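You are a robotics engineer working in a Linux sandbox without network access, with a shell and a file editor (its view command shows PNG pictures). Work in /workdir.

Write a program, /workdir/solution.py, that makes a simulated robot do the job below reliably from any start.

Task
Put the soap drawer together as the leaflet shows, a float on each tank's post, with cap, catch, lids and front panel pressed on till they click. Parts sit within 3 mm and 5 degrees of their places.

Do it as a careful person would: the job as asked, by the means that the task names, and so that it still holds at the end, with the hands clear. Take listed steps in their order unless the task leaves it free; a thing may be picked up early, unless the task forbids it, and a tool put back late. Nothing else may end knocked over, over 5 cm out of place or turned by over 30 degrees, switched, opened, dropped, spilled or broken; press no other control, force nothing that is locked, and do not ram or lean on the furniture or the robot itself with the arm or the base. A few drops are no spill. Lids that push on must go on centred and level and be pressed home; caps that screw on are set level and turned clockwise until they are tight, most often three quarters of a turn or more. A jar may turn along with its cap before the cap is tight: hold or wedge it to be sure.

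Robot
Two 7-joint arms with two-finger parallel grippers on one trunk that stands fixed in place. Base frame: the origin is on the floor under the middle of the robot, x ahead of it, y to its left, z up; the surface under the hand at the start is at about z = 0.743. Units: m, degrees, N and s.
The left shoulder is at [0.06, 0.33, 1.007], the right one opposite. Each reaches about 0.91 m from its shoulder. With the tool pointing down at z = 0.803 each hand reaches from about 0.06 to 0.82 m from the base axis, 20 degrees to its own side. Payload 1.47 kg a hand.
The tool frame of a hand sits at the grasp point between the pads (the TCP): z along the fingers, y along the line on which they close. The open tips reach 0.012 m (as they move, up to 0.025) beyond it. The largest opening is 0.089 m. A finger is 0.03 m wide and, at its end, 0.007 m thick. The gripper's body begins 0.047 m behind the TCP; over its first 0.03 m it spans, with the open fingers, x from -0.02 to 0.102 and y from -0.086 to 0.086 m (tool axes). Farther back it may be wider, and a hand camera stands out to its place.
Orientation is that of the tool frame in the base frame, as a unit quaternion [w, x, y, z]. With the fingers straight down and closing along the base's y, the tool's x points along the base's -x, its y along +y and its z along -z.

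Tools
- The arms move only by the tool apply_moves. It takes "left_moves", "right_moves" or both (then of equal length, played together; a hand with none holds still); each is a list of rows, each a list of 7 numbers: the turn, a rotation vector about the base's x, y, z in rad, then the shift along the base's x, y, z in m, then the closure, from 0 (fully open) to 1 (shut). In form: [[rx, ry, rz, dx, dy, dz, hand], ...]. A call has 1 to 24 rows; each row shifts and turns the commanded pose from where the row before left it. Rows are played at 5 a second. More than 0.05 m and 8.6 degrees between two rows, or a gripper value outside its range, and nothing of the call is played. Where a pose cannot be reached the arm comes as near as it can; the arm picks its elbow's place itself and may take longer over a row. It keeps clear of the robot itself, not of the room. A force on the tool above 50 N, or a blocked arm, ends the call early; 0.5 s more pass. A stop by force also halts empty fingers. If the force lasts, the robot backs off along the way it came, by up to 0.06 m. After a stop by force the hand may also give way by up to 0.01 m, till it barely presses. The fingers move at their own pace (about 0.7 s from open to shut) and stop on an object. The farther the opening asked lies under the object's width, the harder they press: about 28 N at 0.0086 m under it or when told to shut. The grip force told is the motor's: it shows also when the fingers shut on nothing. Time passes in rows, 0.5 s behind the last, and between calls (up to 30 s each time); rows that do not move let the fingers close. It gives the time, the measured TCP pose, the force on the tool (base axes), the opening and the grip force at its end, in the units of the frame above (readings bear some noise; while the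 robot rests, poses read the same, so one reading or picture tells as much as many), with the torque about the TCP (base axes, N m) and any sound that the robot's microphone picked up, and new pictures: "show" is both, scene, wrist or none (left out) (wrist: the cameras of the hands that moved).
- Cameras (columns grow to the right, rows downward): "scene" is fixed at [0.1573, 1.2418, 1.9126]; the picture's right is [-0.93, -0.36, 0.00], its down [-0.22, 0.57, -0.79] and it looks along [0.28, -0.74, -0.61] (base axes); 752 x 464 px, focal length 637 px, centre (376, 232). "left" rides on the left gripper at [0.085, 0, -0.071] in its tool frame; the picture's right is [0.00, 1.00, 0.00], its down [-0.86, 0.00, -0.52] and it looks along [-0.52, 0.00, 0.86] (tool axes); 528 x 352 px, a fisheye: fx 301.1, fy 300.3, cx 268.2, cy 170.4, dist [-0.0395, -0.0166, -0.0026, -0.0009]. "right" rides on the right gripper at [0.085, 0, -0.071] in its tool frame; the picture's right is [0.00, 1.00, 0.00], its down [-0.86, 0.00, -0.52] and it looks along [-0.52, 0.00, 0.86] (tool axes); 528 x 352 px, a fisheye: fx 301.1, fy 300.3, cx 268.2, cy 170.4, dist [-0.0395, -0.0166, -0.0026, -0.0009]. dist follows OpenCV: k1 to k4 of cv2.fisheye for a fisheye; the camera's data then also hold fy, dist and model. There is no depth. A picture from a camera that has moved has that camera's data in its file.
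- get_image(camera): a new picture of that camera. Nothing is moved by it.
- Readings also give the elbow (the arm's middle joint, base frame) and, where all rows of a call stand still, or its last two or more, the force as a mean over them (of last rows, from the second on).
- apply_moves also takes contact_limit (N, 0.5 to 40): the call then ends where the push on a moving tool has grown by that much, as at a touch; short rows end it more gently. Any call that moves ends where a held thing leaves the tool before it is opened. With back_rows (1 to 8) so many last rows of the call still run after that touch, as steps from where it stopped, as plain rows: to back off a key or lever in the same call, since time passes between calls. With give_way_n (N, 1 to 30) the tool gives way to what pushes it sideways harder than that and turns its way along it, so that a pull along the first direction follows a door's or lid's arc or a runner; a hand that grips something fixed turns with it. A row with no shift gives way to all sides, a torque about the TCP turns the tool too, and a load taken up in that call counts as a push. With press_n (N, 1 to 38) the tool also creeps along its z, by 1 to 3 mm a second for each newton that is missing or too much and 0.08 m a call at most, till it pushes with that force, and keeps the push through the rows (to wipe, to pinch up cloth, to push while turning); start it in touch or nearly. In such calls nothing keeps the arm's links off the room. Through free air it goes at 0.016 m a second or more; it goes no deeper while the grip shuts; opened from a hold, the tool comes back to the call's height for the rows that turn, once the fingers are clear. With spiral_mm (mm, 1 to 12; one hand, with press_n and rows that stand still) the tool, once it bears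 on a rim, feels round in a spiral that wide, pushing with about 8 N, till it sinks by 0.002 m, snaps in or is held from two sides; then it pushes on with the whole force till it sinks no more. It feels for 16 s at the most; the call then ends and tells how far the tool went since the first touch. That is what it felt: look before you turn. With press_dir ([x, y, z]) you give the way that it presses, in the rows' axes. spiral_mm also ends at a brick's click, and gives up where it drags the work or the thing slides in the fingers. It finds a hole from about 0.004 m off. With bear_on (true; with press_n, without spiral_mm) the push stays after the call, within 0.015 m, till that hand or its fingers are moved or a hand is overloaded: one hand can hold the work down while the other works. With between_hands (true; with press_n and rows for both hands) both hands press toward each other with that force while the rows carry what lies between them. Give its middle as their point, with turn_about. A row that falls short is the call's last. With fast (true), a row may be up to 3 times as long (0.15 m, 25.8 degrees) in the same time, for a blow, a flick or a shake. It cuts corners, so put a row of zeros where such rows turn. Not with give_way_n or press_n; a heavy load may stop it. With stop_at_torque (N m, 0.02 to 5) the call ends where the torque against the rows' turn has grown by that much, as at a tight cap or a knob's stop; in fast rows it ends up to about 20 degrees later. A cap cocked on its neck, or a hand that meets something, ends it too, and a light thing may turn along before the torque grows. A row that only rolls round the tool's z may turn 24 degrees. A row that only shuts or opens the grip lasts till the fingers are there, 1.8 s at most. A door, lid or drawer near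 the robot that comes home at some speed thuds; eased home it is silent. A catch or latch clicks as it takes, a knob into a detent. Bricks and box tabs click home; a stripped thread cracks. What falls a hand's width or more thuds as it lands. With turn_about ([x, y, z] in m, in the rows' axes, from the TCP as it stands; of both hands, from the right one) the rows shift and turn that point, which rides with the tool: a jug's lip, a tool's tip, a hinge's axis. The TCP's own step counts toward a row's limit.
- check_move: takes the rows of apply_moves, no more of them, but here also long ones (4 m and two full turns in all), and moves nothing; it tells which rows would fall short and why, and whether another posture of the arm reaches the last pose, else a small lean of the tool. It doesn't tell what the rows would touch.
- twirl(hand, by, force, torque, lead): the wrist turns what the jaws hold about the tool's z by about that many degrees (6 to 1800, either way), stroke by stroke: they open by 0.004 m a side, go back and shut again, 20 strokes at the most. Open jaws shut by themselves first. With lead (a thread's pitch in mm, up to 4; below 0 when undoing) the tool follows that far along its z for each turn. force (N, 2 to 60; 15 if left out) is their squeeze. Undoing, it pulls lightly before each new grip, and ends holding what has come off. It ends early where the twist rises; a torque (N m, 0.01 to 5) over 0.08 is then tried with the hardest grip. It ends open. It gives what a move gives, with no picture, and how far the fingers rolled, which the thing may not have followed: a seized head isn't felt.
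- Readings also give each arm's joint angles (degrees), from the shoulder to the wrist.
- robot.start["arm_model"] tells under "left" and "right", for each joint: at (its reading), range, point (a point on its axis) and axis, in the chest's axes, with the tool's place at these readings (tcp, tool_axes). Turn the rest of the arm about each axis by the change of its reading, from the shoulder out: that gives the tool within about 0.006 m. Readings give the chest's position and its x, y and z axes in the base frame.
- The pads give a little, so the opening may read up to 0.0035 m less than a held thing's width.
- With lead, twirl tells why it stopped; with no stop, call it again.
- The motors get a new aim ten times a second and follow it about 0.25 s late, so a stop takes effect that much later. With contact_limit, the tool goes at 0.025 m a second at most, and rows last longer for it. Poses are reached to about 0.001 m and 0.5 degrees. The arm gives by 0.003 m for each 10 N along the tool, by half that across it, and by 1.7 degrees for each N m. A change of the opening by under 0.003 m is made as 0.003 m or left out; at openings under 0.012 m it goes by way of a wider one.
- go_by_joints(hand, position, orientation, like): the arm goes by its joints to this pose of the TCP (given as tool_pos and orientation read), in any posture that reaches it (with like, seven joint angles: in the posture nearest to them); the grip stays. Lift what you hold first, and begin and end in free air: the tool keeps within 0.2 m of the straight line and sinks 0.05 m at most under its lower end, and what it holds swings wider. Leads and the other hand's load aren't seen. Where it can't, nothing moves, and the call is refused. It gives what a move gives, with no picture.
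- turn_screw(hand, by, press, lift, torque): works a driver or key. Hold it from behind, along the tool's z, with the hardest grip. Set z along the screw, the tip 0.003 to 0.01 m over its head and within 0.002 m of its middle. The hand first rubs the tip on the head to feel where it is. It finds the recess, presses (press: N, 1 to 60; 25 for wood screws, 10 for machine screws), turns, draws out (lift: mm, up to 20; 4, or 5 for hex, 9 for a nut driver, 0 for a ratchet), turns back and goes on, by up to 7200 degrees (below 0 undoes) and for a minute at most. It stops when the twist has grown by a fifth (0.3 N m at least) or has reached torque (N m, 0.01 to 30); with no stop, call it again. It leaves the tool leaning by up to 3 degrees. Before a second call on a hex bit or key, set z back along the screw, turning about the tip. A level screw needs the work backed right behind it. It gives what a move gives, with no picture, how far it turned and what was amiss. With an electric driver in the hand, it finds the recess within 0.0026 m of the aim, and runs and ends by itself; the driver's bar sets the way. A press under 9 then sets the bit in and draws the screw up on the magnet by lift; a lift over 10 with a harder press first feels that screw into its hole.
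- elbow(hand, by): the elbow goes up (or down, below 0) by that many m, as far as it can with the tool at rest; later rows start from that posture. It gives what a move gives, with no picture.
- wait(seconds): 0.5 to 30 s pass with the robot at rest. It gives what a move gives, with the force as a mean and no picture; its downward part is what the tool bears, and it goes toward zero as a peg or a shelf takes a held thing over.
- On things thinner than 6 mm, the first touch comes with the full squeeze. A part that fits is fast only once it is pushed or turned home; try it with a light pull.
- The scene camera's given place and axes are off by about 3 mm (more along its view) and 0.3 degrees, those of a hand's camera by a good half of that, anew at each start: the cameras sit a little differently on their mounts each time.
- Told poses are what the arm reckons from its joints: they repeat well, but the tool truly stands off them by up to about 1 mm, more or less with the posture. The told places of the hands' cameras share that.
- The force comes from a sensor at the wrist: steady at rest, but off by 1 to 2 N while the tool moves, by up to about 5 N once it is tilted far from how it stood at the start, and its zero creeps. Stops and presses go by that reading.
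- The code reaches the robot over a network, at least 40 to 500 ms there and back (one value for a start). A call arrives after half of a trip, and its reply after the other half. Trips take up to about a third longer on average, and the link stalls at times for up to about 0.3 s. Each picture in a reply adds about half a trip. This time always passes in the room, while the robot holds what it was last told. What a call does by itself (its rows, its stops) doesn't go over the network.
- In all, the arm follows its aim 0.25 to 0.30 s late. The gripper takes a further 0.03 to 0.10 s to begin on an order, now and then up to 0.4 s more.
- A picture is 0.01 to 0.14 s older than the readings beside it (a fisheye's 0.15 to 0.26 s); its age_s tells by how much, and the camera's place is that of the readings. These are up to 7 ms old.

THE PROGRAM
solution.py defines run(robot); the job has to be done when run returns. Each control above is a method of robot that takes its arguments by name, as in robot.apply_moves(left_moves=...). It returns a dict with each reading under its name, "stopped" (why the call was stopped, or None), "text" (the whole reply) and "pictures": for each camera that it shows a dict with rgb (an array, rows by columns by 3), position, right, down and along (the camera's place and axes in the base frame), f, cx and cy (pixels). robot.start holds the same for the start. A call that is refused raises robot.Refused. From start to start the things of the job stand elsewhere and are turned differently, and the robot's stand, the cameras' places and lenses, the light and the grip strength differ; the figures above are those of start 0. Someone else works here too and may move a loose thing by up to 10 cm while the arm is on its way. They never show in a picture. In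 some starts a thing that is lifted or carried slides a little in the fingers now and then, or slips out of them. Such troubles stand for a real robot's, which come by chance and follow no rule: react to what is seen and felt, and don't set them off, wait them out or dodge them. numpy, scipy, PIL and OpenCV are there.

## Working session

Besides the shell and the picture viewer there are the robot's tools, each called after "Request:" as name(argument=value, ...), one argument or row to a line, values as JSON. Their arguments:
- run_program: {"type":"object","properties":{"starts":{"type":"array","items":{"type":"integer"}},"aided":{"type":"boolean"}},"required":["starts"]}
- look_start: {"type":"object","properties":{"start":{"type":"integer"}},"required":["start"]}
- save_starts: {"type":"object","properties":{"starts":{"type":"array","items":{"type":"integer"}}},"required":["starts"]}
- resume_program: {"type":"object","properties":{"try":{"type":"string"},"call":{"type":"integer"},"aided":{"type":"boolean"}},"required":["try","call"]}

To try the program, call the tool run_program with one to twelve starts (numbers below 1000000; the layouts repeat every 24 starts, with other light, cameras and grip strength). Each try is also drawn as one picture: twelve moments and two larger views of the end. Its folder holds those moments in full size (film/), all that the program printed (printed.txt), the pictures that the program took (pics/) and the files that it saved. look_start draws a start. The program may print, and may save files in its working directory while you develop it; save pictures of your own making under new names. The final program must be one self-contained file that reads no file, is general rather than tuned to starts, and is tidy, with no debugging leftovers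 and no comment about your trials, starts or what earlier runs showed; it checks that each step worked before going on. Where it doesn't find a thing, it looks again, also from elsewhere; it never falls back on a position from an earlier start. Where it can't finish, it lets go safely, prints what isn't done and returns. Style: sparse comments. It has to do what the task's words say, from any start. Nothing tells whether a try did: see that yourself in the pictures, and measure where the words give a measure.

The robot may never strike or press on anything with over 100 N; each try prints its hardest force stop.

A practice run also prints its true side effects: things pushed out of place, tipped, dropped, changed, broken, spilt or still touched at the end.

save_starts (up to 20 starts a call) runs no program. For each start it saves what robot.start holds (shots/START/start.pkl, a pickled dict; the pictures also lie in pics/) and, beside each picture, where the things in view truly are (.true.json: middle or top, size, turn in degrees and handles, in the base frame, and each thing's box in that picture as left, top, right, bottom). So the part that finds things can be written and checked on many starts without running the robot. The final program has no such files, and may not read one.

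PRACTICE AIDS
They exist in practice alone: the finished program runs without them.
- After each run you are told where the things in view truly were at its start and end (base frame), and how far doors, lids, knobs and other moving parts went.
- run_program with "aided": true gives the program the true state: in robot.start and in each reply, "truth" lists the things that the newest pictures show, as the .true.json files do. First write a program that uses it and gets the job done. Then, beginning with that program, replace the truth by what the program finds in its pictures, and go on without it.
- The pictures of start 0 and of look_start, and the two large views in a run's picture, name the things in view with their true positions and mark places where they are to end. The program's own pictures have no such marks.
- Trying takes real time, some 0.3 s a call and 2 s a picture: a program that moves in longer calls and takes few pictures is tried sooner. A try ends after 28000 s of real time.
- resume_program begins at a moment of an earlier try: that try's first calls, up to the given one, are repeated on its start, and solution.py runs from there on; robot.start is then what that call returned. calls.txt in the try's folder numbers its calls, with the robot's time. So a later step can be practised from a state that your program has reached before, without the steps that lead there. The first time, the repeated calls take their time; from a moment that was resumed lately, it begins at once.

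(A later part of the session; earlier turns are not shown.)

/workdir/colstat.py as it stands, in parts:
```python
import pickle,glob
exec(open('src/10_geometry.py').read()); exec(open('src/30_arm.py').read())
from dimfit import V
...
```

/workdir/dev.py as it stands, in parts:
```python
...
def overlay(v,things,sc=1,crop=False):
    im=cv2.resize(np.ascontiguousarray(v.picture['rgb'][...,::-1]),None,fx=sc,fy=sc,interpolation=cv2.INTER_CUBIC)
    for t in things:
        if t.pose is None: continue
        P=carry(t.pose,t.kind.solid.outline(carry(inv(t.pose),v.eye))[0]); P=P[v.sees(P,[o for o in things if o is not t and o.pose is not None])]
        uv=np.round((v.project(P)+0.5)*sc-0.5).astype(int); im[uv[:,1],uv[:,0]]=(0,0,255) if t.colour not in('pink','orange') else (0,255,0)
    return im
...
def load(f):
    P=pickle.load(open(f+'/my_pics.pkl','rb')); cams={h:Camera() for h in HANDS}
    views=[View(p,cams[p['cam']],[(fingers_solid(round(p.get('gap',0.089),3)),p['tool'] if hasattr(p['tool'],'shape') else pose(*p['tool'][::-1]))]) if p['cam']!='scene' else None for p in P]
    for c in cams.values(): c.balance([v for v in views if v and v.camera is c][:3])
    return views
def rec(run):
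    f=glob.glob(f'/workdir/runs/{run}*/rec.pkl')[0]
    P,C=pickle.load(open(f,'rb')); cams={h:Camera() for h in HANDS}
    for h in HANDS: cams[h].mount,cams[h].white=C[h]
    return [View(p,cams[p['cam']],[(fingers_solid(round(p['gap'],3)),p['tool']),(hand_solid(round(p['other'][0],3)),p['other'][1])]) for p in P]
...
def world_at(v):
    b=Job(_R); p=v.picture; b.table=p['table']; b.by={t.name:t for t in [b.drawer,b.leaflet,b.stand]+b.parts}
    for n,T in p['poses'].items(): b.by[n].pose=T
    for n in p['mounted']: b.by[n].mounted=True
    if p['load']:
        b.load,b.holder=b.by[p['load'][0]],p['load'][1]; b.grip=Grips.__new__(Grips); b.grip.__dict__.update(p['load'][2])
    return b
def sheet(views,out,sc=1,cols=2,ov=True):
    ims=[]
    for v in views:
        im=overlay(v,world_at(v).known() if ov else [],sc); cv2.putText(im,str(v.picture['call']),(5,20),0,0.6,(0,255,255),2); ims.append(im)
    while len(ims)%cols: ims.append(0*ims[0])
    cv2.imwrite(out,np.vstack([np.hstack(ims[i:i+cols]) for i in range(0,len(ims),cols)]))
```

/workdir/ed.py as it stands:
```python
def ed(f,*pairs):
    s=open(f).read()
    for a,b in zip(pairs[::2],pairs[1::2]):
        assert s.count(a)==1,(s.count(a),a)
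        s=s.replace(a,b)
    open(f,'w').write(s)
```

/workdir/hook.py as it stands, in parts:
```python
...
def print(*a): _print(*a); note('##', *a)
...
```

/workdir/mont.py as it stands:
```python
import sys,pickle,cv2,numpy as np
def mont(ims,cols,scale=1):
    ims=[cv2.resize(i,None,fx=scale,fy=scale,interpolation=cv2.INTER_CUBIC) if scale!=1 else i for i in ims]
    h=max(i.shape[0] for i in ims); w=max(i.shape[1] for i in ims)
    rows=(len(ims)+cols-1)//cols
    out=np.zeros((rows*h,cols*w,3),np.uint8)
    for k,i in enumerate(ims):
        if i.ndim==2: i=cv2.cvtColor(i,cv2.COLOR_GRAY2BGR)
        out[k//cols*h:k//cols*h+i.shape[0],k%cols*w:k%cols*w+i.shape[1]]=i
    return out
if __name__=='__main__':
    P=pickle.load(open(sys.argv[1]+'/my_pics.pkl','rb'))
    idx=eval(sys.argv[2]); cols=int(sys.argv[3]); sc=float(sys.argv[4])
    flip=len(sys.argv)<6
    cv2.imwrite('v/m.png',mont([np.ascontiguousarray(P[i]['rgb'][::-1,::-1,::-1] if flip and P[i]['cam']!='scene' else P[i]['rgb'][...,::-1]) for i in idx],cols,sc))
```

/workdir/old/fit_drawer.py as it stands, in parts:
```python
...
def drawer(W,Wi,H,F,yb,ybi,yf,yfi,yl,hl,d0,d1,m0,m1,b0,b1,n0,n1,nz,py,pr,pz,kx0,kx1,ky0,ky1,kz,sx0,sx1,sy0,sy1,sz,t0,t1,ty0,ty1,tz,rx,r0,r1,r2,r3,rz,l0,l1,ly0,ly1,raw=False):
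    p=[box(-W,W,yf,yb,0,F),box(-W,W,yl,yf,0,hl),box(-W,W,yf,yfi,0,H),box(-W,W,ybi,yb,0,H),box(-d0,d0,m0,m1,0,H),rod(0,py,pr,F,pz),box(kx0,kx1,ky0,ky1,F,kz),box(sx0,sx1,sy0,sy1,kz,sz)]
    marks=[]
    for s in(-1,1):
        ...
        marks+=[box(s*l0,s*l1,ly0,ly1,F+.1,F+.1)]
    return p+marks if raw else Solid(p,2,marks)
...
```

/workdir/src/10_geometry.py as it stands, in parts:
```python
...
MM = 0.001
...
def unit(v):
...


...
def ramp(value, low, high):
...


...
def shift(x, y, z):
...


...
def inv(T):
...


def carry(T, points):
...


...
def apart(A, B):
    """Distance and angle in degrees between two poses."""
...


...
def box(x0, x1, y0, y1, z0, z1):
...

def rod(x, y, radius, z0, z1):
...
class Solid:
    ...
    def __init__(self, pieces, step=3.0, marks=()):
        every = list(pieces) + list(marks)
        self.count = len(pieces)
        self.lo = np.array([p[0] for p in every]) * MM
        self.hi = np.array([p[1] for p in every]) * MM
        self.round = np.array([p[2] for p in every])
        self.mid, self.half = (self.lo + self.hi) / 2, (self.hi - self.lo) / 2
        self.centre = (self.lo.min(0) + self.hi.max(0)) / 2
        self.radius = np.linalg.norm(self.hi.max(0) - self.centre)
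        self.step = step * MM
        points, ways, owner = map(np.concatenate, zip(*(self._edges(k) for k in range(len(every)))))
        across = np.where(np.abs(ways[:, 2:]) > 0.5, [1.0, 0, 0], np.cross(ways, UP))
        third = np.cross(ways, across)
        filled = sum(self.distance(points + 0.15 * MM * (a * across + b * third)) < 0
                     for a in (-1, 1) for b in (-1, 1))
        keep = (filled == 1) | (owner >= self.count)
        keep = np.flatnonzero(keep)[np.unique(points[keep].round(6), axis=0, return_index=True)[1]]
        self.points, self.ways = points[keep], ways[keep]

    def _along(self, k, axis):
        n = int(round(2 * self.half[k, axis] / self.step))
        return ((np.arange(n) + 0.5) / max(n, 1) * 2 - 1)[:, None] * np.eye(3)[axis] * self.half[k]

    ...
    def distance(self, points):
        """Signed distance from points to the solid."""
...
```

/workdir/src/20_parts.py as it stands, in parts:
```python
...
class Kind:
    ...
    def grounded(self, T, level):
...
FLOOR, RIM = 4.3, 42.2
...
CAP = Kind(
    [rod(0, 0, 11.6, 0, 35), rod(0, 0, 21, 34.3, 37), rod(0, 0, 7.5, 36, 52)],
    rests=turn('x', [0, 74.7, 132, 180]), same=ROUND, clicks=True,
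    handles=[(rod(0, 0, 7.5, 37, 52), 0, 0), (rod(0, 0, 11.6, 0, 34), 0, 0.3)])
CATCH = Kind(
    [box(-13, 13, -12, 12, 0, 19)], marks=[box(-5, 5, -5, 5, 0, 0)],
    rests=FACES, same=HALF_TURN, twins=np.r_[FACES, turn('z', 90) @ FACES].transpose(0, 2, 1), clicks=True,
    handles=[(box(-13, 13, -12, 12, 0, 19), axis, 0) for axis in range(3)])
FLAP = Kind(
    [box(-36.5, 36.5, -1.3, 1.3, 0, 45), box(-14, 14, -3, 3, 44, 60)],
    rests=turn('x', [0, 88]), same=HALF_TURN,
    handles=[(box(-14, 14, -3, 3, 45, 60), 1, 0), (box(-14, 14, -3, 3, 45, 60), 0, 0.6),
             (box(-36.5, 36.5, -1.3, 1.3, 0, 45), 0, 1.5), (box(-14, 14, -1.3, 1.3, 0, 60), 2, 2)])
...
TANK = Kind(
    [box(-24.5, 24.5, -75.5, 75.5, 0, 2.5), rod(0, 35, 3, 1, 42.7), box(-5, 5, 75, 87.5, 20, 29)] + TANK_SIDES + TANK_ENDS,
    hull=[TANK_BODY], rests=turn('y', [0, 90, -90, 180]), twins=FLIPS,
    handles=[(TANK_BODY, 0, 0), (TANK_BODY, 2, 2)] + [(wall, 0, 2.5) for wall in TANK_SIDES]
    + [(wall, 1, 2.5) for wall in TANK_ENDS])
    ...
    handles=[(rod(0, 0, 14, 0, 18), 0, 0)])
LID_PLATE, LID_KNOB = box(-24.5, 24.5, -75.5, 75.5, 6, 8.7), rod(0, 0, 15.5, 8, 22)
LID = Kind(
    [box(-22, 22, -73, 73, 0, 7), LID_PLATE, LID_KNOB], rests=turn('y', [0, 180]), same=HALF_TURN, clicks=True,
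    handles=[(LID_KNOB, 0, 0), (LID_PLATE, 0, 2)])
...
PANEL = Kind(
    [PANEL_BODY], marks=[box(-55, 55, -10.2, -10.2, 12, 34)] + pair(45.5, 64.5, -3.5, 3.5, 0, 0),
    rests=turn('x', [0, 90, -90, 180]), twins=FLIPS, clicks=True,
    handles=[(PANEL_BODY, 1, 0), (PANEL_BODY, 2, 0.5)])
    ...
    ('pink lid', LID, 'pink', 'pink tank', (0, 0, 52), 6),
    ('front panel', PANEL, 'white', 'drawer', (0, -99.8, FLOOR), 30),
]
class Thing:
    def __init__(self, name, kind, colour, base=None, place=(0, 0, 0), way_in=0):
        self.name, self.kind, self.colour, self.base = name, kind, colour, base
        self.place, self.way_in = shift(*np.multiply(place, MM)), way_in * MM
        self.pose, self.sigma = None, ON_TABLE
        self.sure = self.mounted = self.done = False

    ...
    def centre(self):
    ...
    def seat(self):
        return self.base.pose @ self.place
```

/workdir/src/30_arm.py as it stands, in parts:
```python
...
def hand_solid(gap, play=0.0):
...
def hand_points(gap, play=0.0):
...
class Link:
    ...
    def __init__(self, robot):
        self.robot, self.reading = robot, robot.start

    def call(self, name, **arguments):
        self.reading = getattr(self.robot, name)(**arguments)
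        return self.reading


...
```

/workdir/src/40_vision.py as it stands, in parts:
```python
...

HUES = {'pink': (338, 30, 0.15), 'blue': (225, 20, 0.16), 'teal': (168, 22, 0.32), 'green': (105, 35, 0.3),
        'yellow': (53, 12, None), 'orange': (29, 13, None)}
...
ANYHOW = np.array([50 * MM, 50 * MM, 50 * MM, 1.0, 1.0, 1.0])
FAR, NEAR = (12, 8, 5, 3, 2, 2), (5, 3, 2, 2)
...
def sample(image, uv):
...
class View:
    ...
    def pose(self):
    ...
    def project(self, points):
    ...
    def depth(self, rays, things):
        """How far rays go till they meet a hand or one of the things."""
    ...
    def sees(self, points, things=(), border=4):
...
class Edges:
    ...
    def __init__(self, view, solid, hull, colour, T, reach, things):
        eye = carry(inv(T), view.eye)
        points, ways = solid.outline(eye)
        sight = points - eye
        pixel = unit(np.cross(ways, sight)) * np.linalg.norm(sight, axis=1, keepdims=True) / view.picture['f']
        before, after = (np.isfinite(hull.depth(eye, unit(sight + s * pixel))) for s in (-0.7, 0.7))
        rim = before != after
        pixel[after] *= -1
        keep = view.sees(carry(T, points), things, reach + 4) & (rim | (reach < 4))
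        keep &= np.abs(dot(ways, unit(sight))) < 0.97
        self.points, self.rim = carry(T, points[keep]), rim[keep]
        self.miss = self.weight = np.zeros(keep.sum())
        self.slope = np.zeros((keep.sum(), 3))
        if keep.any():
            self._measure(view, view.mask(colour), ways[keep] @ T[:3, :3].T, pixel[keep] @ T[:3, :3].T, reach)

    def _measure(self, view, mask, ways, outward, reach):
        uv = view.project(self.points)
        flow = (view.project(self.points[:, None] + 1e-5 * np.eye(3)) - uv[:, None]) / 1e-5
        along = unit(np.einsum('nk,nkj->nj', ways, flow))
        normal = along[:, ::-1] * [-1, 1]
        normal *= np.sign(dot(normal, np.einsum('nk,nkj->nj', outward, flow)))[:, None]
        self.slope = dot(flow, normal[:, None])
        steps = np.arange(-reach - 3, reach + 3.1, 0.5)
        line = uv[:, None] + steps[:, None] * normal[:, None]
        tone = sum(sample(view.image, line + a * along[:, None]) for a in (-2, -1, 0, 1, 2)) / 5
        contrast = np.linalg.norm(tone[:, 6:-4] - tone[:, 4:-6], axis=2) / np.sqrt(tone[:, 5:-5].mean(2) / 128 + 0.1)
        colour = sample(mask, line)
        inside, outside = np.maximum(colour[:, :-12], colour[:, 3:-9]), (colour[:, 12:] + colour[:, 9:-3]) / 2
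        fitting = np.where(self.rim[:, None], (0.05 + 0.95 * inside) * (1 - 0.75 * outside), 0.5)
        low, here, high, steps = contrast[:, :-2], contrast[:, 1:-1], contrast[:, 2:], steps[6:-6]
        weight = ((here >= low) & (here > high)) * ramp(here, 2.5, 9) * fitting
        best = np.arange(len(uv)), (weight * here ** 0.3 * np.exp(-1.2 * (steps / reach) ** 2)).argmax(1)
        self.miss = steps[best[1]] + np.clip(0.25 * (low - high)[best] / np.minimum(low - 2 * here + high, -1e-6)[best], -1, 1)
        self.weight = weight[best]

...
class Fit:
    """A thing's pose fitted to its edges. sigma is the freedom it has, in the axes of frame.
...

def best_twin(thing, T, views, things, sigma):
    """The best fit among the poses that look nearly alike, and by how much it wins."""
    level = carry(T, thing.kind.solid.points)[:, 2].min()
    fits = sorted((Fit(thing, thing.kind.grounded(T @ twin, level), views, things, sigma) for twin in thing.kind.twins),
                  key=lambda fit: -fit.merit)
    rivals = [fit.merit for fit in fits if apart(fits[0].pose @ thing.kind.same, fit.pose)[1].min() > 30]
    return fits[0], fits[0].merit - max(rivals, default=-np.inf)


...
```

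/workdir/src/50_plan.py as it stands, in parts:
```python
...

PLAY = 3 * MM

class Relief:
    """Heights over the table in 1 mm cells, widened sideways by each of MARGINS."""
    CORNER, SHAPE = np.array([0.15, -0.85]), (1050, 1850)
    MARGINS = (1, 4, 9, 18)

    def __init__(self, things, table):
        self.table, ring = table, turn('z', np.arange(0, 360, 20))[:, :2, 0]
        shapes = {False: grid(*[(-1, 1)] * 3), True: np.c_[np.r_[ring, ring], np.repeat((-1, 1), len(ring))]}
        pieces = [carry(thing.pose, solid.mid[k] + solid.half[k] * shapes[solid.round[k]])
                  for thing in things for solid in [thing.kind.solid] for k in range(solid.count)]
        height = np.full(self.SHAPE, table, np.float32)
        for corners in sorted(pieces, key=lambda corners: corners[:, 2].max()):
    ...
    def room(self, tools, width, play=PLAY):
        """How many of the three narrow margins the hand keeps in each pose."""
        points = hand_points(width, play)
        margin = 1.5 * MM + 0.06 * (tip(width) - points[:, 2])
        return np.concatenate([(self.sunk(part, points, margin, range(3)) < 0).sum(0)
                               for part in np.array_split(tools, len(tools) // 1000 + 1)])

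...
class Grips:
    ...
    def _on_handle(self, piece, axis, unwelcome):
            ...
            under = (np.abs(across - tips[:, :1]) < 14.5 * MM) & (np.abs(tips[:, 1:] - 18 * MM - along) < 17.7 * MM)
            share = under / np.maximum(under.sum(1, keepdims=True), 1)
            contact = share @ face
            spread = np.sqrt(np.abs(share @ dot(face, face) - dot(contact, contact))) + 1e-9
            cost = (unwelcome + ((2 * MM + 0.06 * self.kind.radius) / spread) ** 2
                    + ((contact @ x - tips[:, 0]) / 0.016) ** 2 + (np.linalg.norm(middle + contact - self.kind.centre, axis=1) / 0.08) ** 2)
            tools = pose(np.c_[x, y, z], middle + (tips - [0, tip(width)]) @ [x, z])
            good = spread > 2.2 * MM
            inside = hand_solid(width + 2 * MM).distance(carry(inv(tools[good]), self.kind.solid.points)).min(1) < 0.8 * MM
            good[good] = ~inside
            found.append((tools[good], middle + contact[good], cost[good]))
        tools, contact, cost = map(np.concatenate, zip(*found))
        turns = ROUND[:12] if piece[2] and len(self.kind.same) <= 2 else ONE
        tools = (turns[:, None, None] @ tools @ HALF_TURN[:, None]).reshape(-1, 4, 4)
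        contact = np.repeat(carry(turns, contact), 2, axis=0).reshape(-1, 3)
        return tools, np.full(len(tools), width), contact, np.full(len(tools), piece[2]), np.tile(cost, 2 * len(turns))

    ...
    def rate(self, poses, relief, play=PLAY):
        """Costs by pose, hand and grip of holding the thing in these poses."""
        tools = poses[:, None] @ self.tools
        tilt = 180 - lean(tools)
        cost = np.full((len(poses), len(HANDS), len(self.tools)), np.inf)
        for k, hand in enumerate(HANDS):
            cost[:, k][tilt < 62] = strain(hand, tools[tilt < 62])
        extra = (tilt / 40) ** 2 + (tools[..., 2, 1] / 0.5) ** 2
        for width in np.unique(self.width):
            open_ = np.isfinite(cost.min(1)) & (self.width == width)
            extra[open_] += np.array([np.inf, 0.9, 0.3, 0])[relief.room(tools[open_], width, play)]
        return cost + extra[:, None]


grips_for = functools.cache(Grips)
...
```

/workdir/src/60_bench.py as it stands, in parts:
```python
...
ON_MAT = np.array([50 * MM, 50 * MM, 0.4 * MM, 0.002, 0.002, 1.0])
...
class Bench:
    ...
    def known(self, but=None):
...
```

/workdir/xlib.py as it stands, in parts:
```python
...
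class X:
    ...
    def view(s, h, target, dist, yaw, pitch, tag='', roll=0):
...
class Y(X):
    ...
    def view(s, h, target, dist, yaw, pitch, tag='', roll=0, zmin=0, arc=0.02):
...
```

View /workdir/v/a.png

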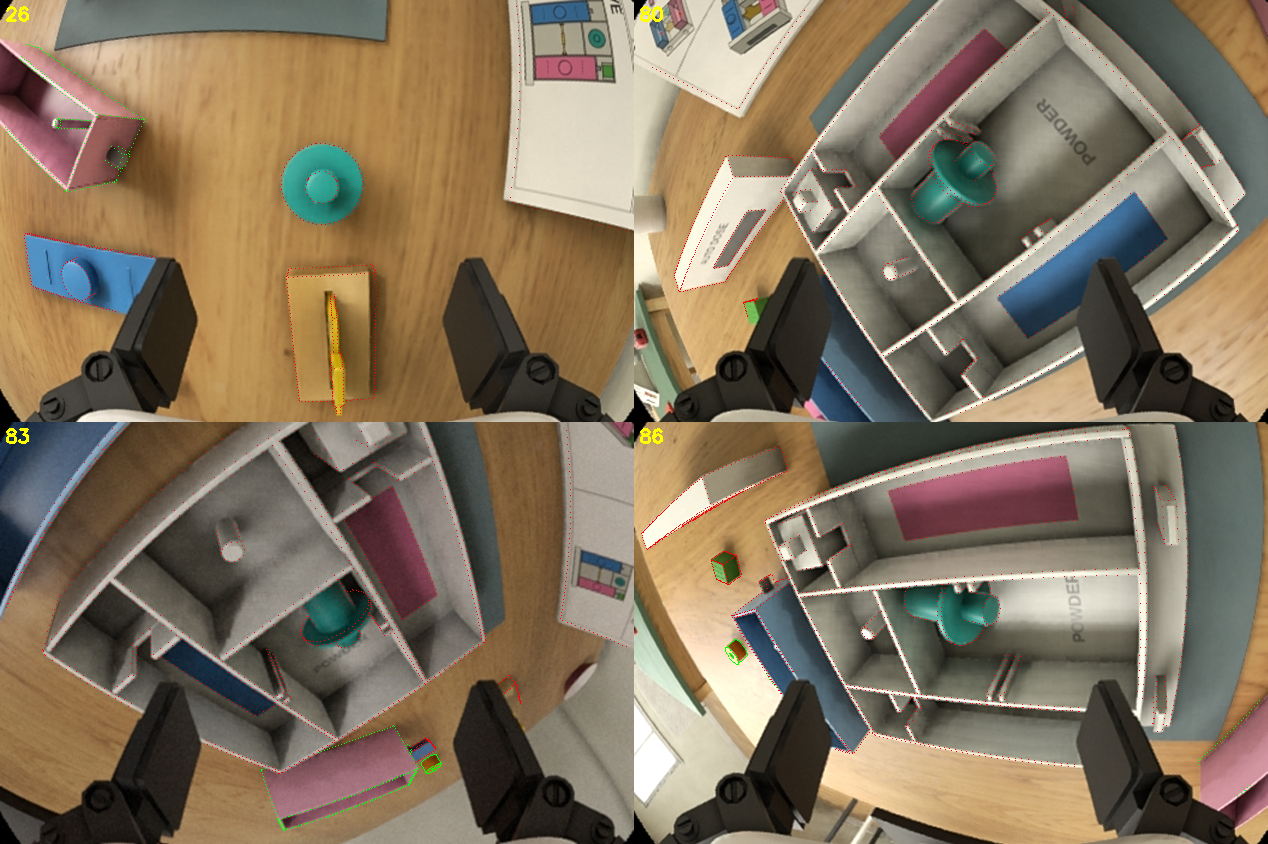

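```bash
cd /workdir && python3 - <<'E'
from ed import ed
ed('src/40_vision.py',
"'green': (105, 35, 0.3)","'green': (110, 35, 0.17)",
"""        self.points, self.rim = carry(T, points[keep]), rim[keep]
""","""        self.points, self.rim = carry(T, points[keep]), rim[keep]
        alike = [thing for thing in things if thing.colour == colour]
        self.set_off = np.isinf(view.depth(unit(self.points - view.eye), alike))
""",
"(1 - 0.75 * outside)","(1 - 0.75 * outside * self.set_off[:, None])",
'''def best_twin(thing, T, views, things, sigma):
    """The best fit among the poses that look nearly alike, and by how much it wins."""
    level = carry(T, thing.kind.solid.points)[:, 2].min()
    fits = sorted((Fit(thing, thing.kind.grounded(T @ twin, level), views, things, sigma) for twin in thing.kind.twins),
                  key=lambda fit: -fit.merit)
''','''def socket_shows(T, view, things):
    """Evidence for or against the catch's dark socket being where the pose puts it."""
    points = carry(T, np.array([(0, 0, 0), (9, 0, 0), (-9, 0, 0), (0, 8.5, 0), (0, -8.5, 0)]) * MM)
    tone = sample(view.image, view.project(points))[:, 1]
    facing = ramp(unit(T[:3, 3] - view.eye) @ T[:3, 2], 0.25, 0.6) * view.sees(points, things).all()
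    return facing * np.clip(0.72 - (tone[0] + 1) / (np.median(tone[1:]) + 1), -0.2, 0.3)


def best_twin(thing, T, views, things, sigma):
    """The best fit among the poses that look nearly alike, and by how much it wins."""
    level = carry(T, thing.kind.solid.points)[:, 2].min()
    fits = [Fit(thing, thing.kind.grounded(T @ twin, level), views, things, sigma) for twin in thing.kind.twins]
    if thing.kind is CATCH:
        for fit in fits:
            fit.merit += sum(80 * socket_shows(fit.pose, view, things) for view in views)
    fits.sort(key=lambda fit: -fit.merit)
''')
ed('src/20_parts.py',
"[box(-13, 13, -12, 12, 0, 19)], marks=[box(-5, 5, -5, 5, 0, 0)],\n    rests","[box(-13, 13, -12, 12, 0, 19)],\n    rests")
E
python3 - <<'E'
from dev import *
ims=[]
for r in ('008_start3','008_start4'):
    V=rec(r)
    for v in V:
        b=world_at(v); t=b.parts[1]
        if t.pose is None or t.mounted: continue
        d=np.linalg.norm(t.centre-v.eye)
        if d<0.22 and v.sees(t.centre[None],[],30)[0]:
            f=Fit(t,t.pose,[v],b.known(),ANYHOW*0.03); t.pose=f.pose
            u=v.project(t.centre).astype(int); r_=int(0.026/d*300)
            im=cv2.copyMakeBorder(overlay(v,[t],4),400,400,400,400,0)[400+4*(u[1]-r_):400+4*(u[1]+r_),400+4*(u[0]-r_):400+4*(u[0]+r_)]
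            ims.append(cv2.resize(im,(300,300),interpolation=cv2.INTER_AREA)); print(r,v.picture['call'],round(f.match,2),round(socket_shows(t.pose,v,[]),2),round(socket_shows(t.pose@CATCH.twins[3],v,[]),2),end='; ')
ims=ims[:6]+ims[-4:]
cv2.imwrite('v/a.png',np.vstack([np.hstack(ims[:5]),np.hstack(ims[5:10])]))
E
```

```text
008_start3 78 0.86 -0.0 -0.2; 008_start3 87 0.88 -0.0 -0.2; 008_start4 94 0.93 -0.0 -0.2; 008_start4 98 0.96 -0.0 -0.2; 008_start4 102 0.94 0.0 -0.19; 008_start4 105 0.96 -0.0 -0.11; 008_start4 107 0.79 -0.0 -0.16; 008_start4 122 0.93 -0.0 -0.07; 008_start4 137 0.89 -0.0 -0.16; 008_start4 152 0.92 -0.0 -0.2; 008_start4 156 0.94 -0.0 -0.2; 008_start4 160 0.87 -0.0 -0.08; 008_start4 163 0.95 -0.0 -0.11; 008_start4 165 0.83 -0.0 -0.16; 008_start4 180 0.93 -0.0 -0.2; 008_start4 184 0.93 -0.0 -0.2; 008_start4 188 0.91 -0.0 -0.1; 008_start4 191 0.94 -0.0 -0.08; 008_start4 193 0.95 -0.2 -0.0; 008_start4 202 0.89 -0.15 -0.0; 008_start4 205 0.96 -0.0 0.3; 008_start4 217 0.95 -0.0 0.25; 
```

View /workdir/v/a.png

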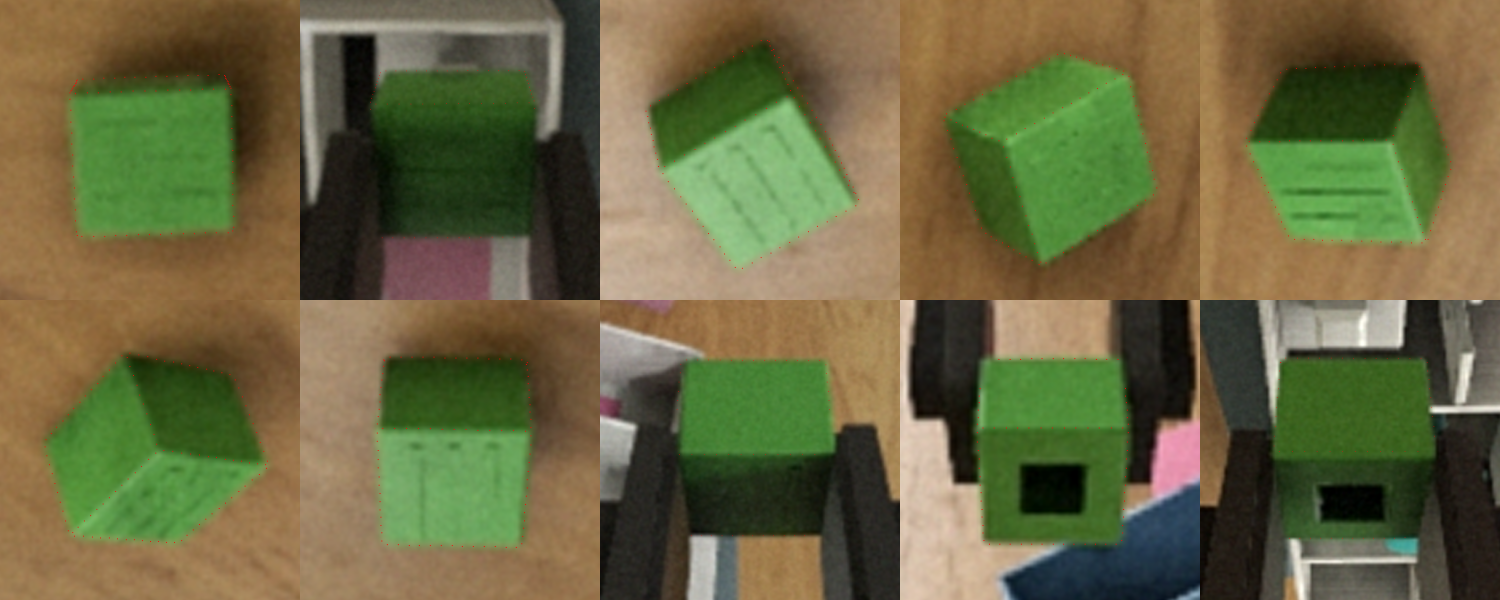

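```bash
cd /workdir && python3 - <<'E'
from ed import ed
ed('src/20_parts.py',
"rod(0, 0, 7.5, 36, 52)],","rod(0, 0, 7.8, 36, 52)],",
"handles=[(rod(0, 0, 7.5, 37, 52), 0, 0), (rod(0, 0, 11.6, 0, 34), 0, 0.3)])",
"handles=[(rod(0, 0, 7.8, 37, 52), 0, 0), (rod(0, 0, 11.6, 0, 34), 0, 0.3), (box(-9, 9, 13, 22, 34.3, 37), 2, 3)])",
"rod(0, 0, 15.5, 8, 22)","rod(0, 0, 15.8, 8, 22)",
"(0, -99.8, FLOOR), 30)","(0, -99.8, 5.3), 29)",
"self.sure = self.mounted = self.done = False","self.sure = self.mounted = self.clicked = self.done = False",
"""        return self.base.pose @ self.place
""",'''        return self.base.pose @ self.place

    def off_seat(self, T):
        """How far a pose puts the thing's middle from its place, as a vector, and by how many degrees it is turned."""
        way = carry(T, self.kind.centre) - carry(self.seat, self.kind.centre)
        return way, apart(self.seat @ self.kind.same, T)[1].min()

    @property
    def height(self):
        return self.off_seat(self.pose)[0][2]
''')
ed('src/30_arm.py',
"self.robot, self.reading = robot, robot.start","self.robot, self.reading, self.clicks = robot, robot.start, 0",
"""(**arguments)
        return""","""(**arguments)
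        self.clicks += any(sound in str(self.reading.get('heard')) for sound in ('snap', 'click'))
        return""")
ed('src/50_plan.py',
"PLAY = 3 * MM","PLAY = 1.5 * MM",
"MARGINS = (1, 4, 9, 18)","MARGINS = (1, 3, 6, 10, 18)",
"How many of the three narrow margins","How many of the four narrow margins",
"margin, range(3))","margin, range(4))",
"np.array([np.inf, 0.9, 0.3, 0])","np.array([np.inf, 2.5, 0.9, 0.3, 0])",
"""            inside = hand_solid(width + 2 * MM).distance(carry(inv(tools[good]), self.kind.solid.points)).min(1) < 0.8 * MM
            good[good] = ~inside
""","""            points = carry(inv(tools[good] @ shift(0, 0, 1.4 * MM)), self.kind.solid.skin)
            good[good] = hand_solid(width + 2 * MM).distance(points).min(1) > 0.8 * MM
""")
ed('src/10_geometry.py',
"""        self.points, self.ways = points[keep], ways[keep]
""","""        self.points, self.ways = points[keep], ways[keep]
        rings = np.flatnonzero(self.round[owner])
        inward = (self.mid[owner[rings]] - points[rings]) * [1, 1, 0]
        self.skin = np.concatenate([points] + [points[rings] + share * inward for share in (0.2, 0.4, 0.6)])
""")
E
python3 - <<'E'
from dev import *
for k in (CAP,LID,TANK,FLAP):
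    g=grips_for(k); n=0; worst=1
    for i in range(0,len(g.cost),3):
        d=k.solid.distance(carry(g.tools[i],hand_points(round(g.width[i]+0.006,4)))).min(); worst=min(worst,d); n+=d<0.0015
    print(len(g.cost),n,worst)
for r in ('008_start3','008_start4'):
    for v in rec(r):
        b=world_at(v)
        if b.load:
            f=[Fit(b.drawer,b.drawer.pose,[v],b.known(),ON_MAT,R) for R in (NEAR,FAR)]
            print(v.picture['call'],b.load.name,[(round(x.match,2),round(x.merit),int(x.seen),((x.pose-b.drawer.pose)[:3,3]*1000).round(1).tolist()) for x in f],(f[0].spread[:2]*1000).round(2))
E
```

```text
3864 813 -0.01150308004529177
5522 201 -0.00045833254887138464
22794 2101 -0.0012497918597386328
9792 4 0.0011336593558023613
62 siphon cap [(np.float64(0.98), 174, 99, [-0.1, -1.6, -0.2]), (np.float64(0.98), 172, 99, [-0.1, -1.6, -0.2])] [0.11 0.12]
87 release catch [(np.float64(0.96), 197, 102, [-0.5, 0.9, -0.0]), (np.float64(0.96), 197, 102, [-0.5, 0.9, -0.0])] [0.12 0.15]
112 powder flap [(np.float64(0.57), 133, 126, [-2.4, -1.6, -0.0]), (np.float64(0.97), 276, 126, [-5.4, -1.3, -0.1])] [0.13 0.1 ]
135 blue tank [(np.float64(0.96), 191, 123, [-3.8, 0.8, 0.1]), (np.float64(0.96), 191, 123, [-3.8, 0.8, 0.1])] [0.11 0.15]
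157 pink tank [(np.float64(0.95), 130, 61, [-1.4, -0.3, -0.2]), (np.float64(0.95), 130, 61, [-1.4, -0.3, -0.2])] [0.11 0.19]
179 float of the blue tank [(np.float64(0.99), 93, 153, [1.3, -0.7, 0.1]), (np.float64(0.99), 93, 153, [1.3, -0.7, 0.1])] [0.17 0.12]
201 float of the pink tank [(np.float64(0.86), 139, 148, [-0.5, 1.2, -0.1]), (np.float64(0.86), 140, 148, [-0.5, 1.2, -0.1])] [0.18 0.12]
223 blue lid [(np.float64(0.98), 104, 145, [-0.6, -0.9, -0.0]), (np.float64(0.98), 104, 145, [-0.6, -0.9, -0.0])] [0.23 0.12]
248 pink lid [(np.float64(0.88), 71, 46, [1.5, -0.8, 0.1]), (np.float64(0.94), 102, 43, [1.8, 1.1, 0.1])] [0.15 0.21]
272 front panel [(np.float64(0.28), 38, 47, [1.0, -0.1, 0.0]), (np.float64(0.28), 38, 46, [0.9, -0.0, 0.1])] [0.43 0.39]
274 front panel [(np.float64(0.81), 125, 194, [-3.8, 1.3, 0.1]), (np.float64(0.8), 122, 194, [-3.7, 1.3, 0.2])] [0.24 0.36]
78 siphon cap [(np.float64(0.96), 293, 135, [-0.3, -0.1, 0.1]), (np.float64(0.96), 293, 135, [-0.3, -0.1, 0.1])] [0.09 0.08]
202 release catch [(np.float64(0.98), 288, 174, [0.8, 1.4, -0.3]), (np.float64(0.98), 289, 174, [0.8, 1.4, -0.3])] [0.15 0.18]
205 release catch [(np.float64(0.97), 171, 109, [0.7, -1.0, -0.2]), (np.float64(0.97), 171, 109, [0.7, -1.0, -0.2])] [0.17 0.2 ]
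217 release catch [(np.float64(0.88), 285, 211, [0.5, 0.4, 0.3]), (np.float64(0.87), 284, 211, [0.5, 0.4, 0.3])] [0.12 0.16]
244 powder flap [(np.float64(0.97), 262, 97, [0.6, -0.1, -0.4]), (np.float64(0.97), 262, 97, [0.6, -0.1, -0.4])] [0.09 0.12]
267 blue tank [(np.float64(0.91), 199, 93, [-0.1, -0.2, 0.2]), (np.float64(0.91), 199, 93, [-0.1, -0.2, 0.2])] [0.13 0.15]
289 pink tank [(np.float64(0.84), 143, 55, [0.2, -0.6, -0.1]), (np.float64(0.84), 143, 55, [0.2, -0.5, -0.1])] [0.11 0.18]
311 float of the blue tank [(np.float64(0.95), 107, 56, [0.4, 0.6, 0.0]), (np.float64(0.95), 107, 56, [0.4, 0.6, 0.0])] [0.11 0.15]
333 float of the pink tank [(np.float64(0.92), 144, 148, [-0.3, 0.1, -0.1]), (np.float64(0.92), 143, 148, [-0.3, 0.1, -0.1])] [0.17 0.11]
354 blue lid [(np.float64(0.97), 128, 149, [0.3, -1.2, -0.1]), (np.float64(0.97), 128, 149, [0.3, -1.2, -0.1])] [0.2  0.11]
357 blue lid [(np.float64(0.94), 159, 183, [0.1, -0.4, 0.1]), (np.float64(0.94), 159, 183, [0.1, -0.5, 0.1])] [0.29 0.14]
385 pink lid [(np.float64(0.91), 104, 136, [0.8, 1.7, 0.2]), (np.float64(0.91), 104, 136, [0.8, 1.7, 0.2])] [0.24 0.1 ]
410 front panel [(np.float64(0.94), 66, 33, [0.2, -0.8, -0.1]), (np.float64(0.94), 66, 33, [0.2, -0.8, -0.0])] [0.38 0.28]
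412 front panel [(np.float64(0.9), 121, 75, [-0.8, -1.7, -0.1]), (np.float64(0.89), 121, 75, [-0.8, -1.7, -0.1])] [0.26 0.32]
```

```bash
cd /workdir && python3 - <<'E'
from ed import ed
ed('src/10_geometry.py',
"""        rings = np.flatnonzero(self.round[owner])
        inward = (self.mid[owner[rings]] - points[rings]) * [1, 1, 0]
        self.skin = np.concatenate([points] + [points[rings] + share * inward for share in (0.2, 0.4, 0.6)])
""","")
ed('src/50_plan.py',
"""            points = carry(inv(tools[good] @ shift(0, 0, 1.4 * MM)), self.kind.solid.skin)
            good[good] = hand_solid(width + 2 * MM).distance(points).min(1) > 0.8 * MM
""","""            deeper, solid = tools[good] @ shift(0, 0, 1.4 * MM), self.kind.solid
            good[good] = np.minimum(hand_solid(width + 2 * MM).distance(carry(inv(deeper), solid.points)).min(1),
                                    solid.distance(carry(deeper, hand_points(width + 2 * MM))).min(1)) > 0.8 * MM
""")
E
python3 - <<'E'
from dev import *
for k in (CAP,LID,TANK,FLAP,PANEL):
    t0=time.time(); g=grips_for(k); print(len(g.cost),time.time()-t0,[(w,(g.width==w).sum()) for w in np.unique(g.width)])
V=rec('008_start3'); W=rec('008_start4')
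sheet([v for v in V if v.picture['call'] in (272,274)]+[v for v in W if v.picture['call'] in (410,412)],'v/a.png',1.4)
E
```

```text
1338 0.3632035255432129 [(np.float64(0.0027), np.int64(154)), (np.float64(0.0156), np.int64(126)), (np.float64(0.0232), np.int64(1058))]
4572 0.43697690963745117 [(np.float64(0.0316), np.int64(672)), (np.float64(0.049), np.int64(3900))]
16522 3.9922099113464355 [(np.float64(0.0022), np.int64(2968)), (np.float64(0.049), np.int64(6820)), (np.float64(0.058), np.int64(6734))]
9784 0.48573851585388184 [(np.float64(0.006), np.int64(3304)), (np.float64(0.028), np.int64(434)), (np.float64(0.06), np.int64(2796)), (np.float64(0.073), np.int64(3250))]
10928 0.7565112113952637 [(np.float64(0.0204), np.int64(6448)), (np.float64(0.07), np.int64(4480))]
```

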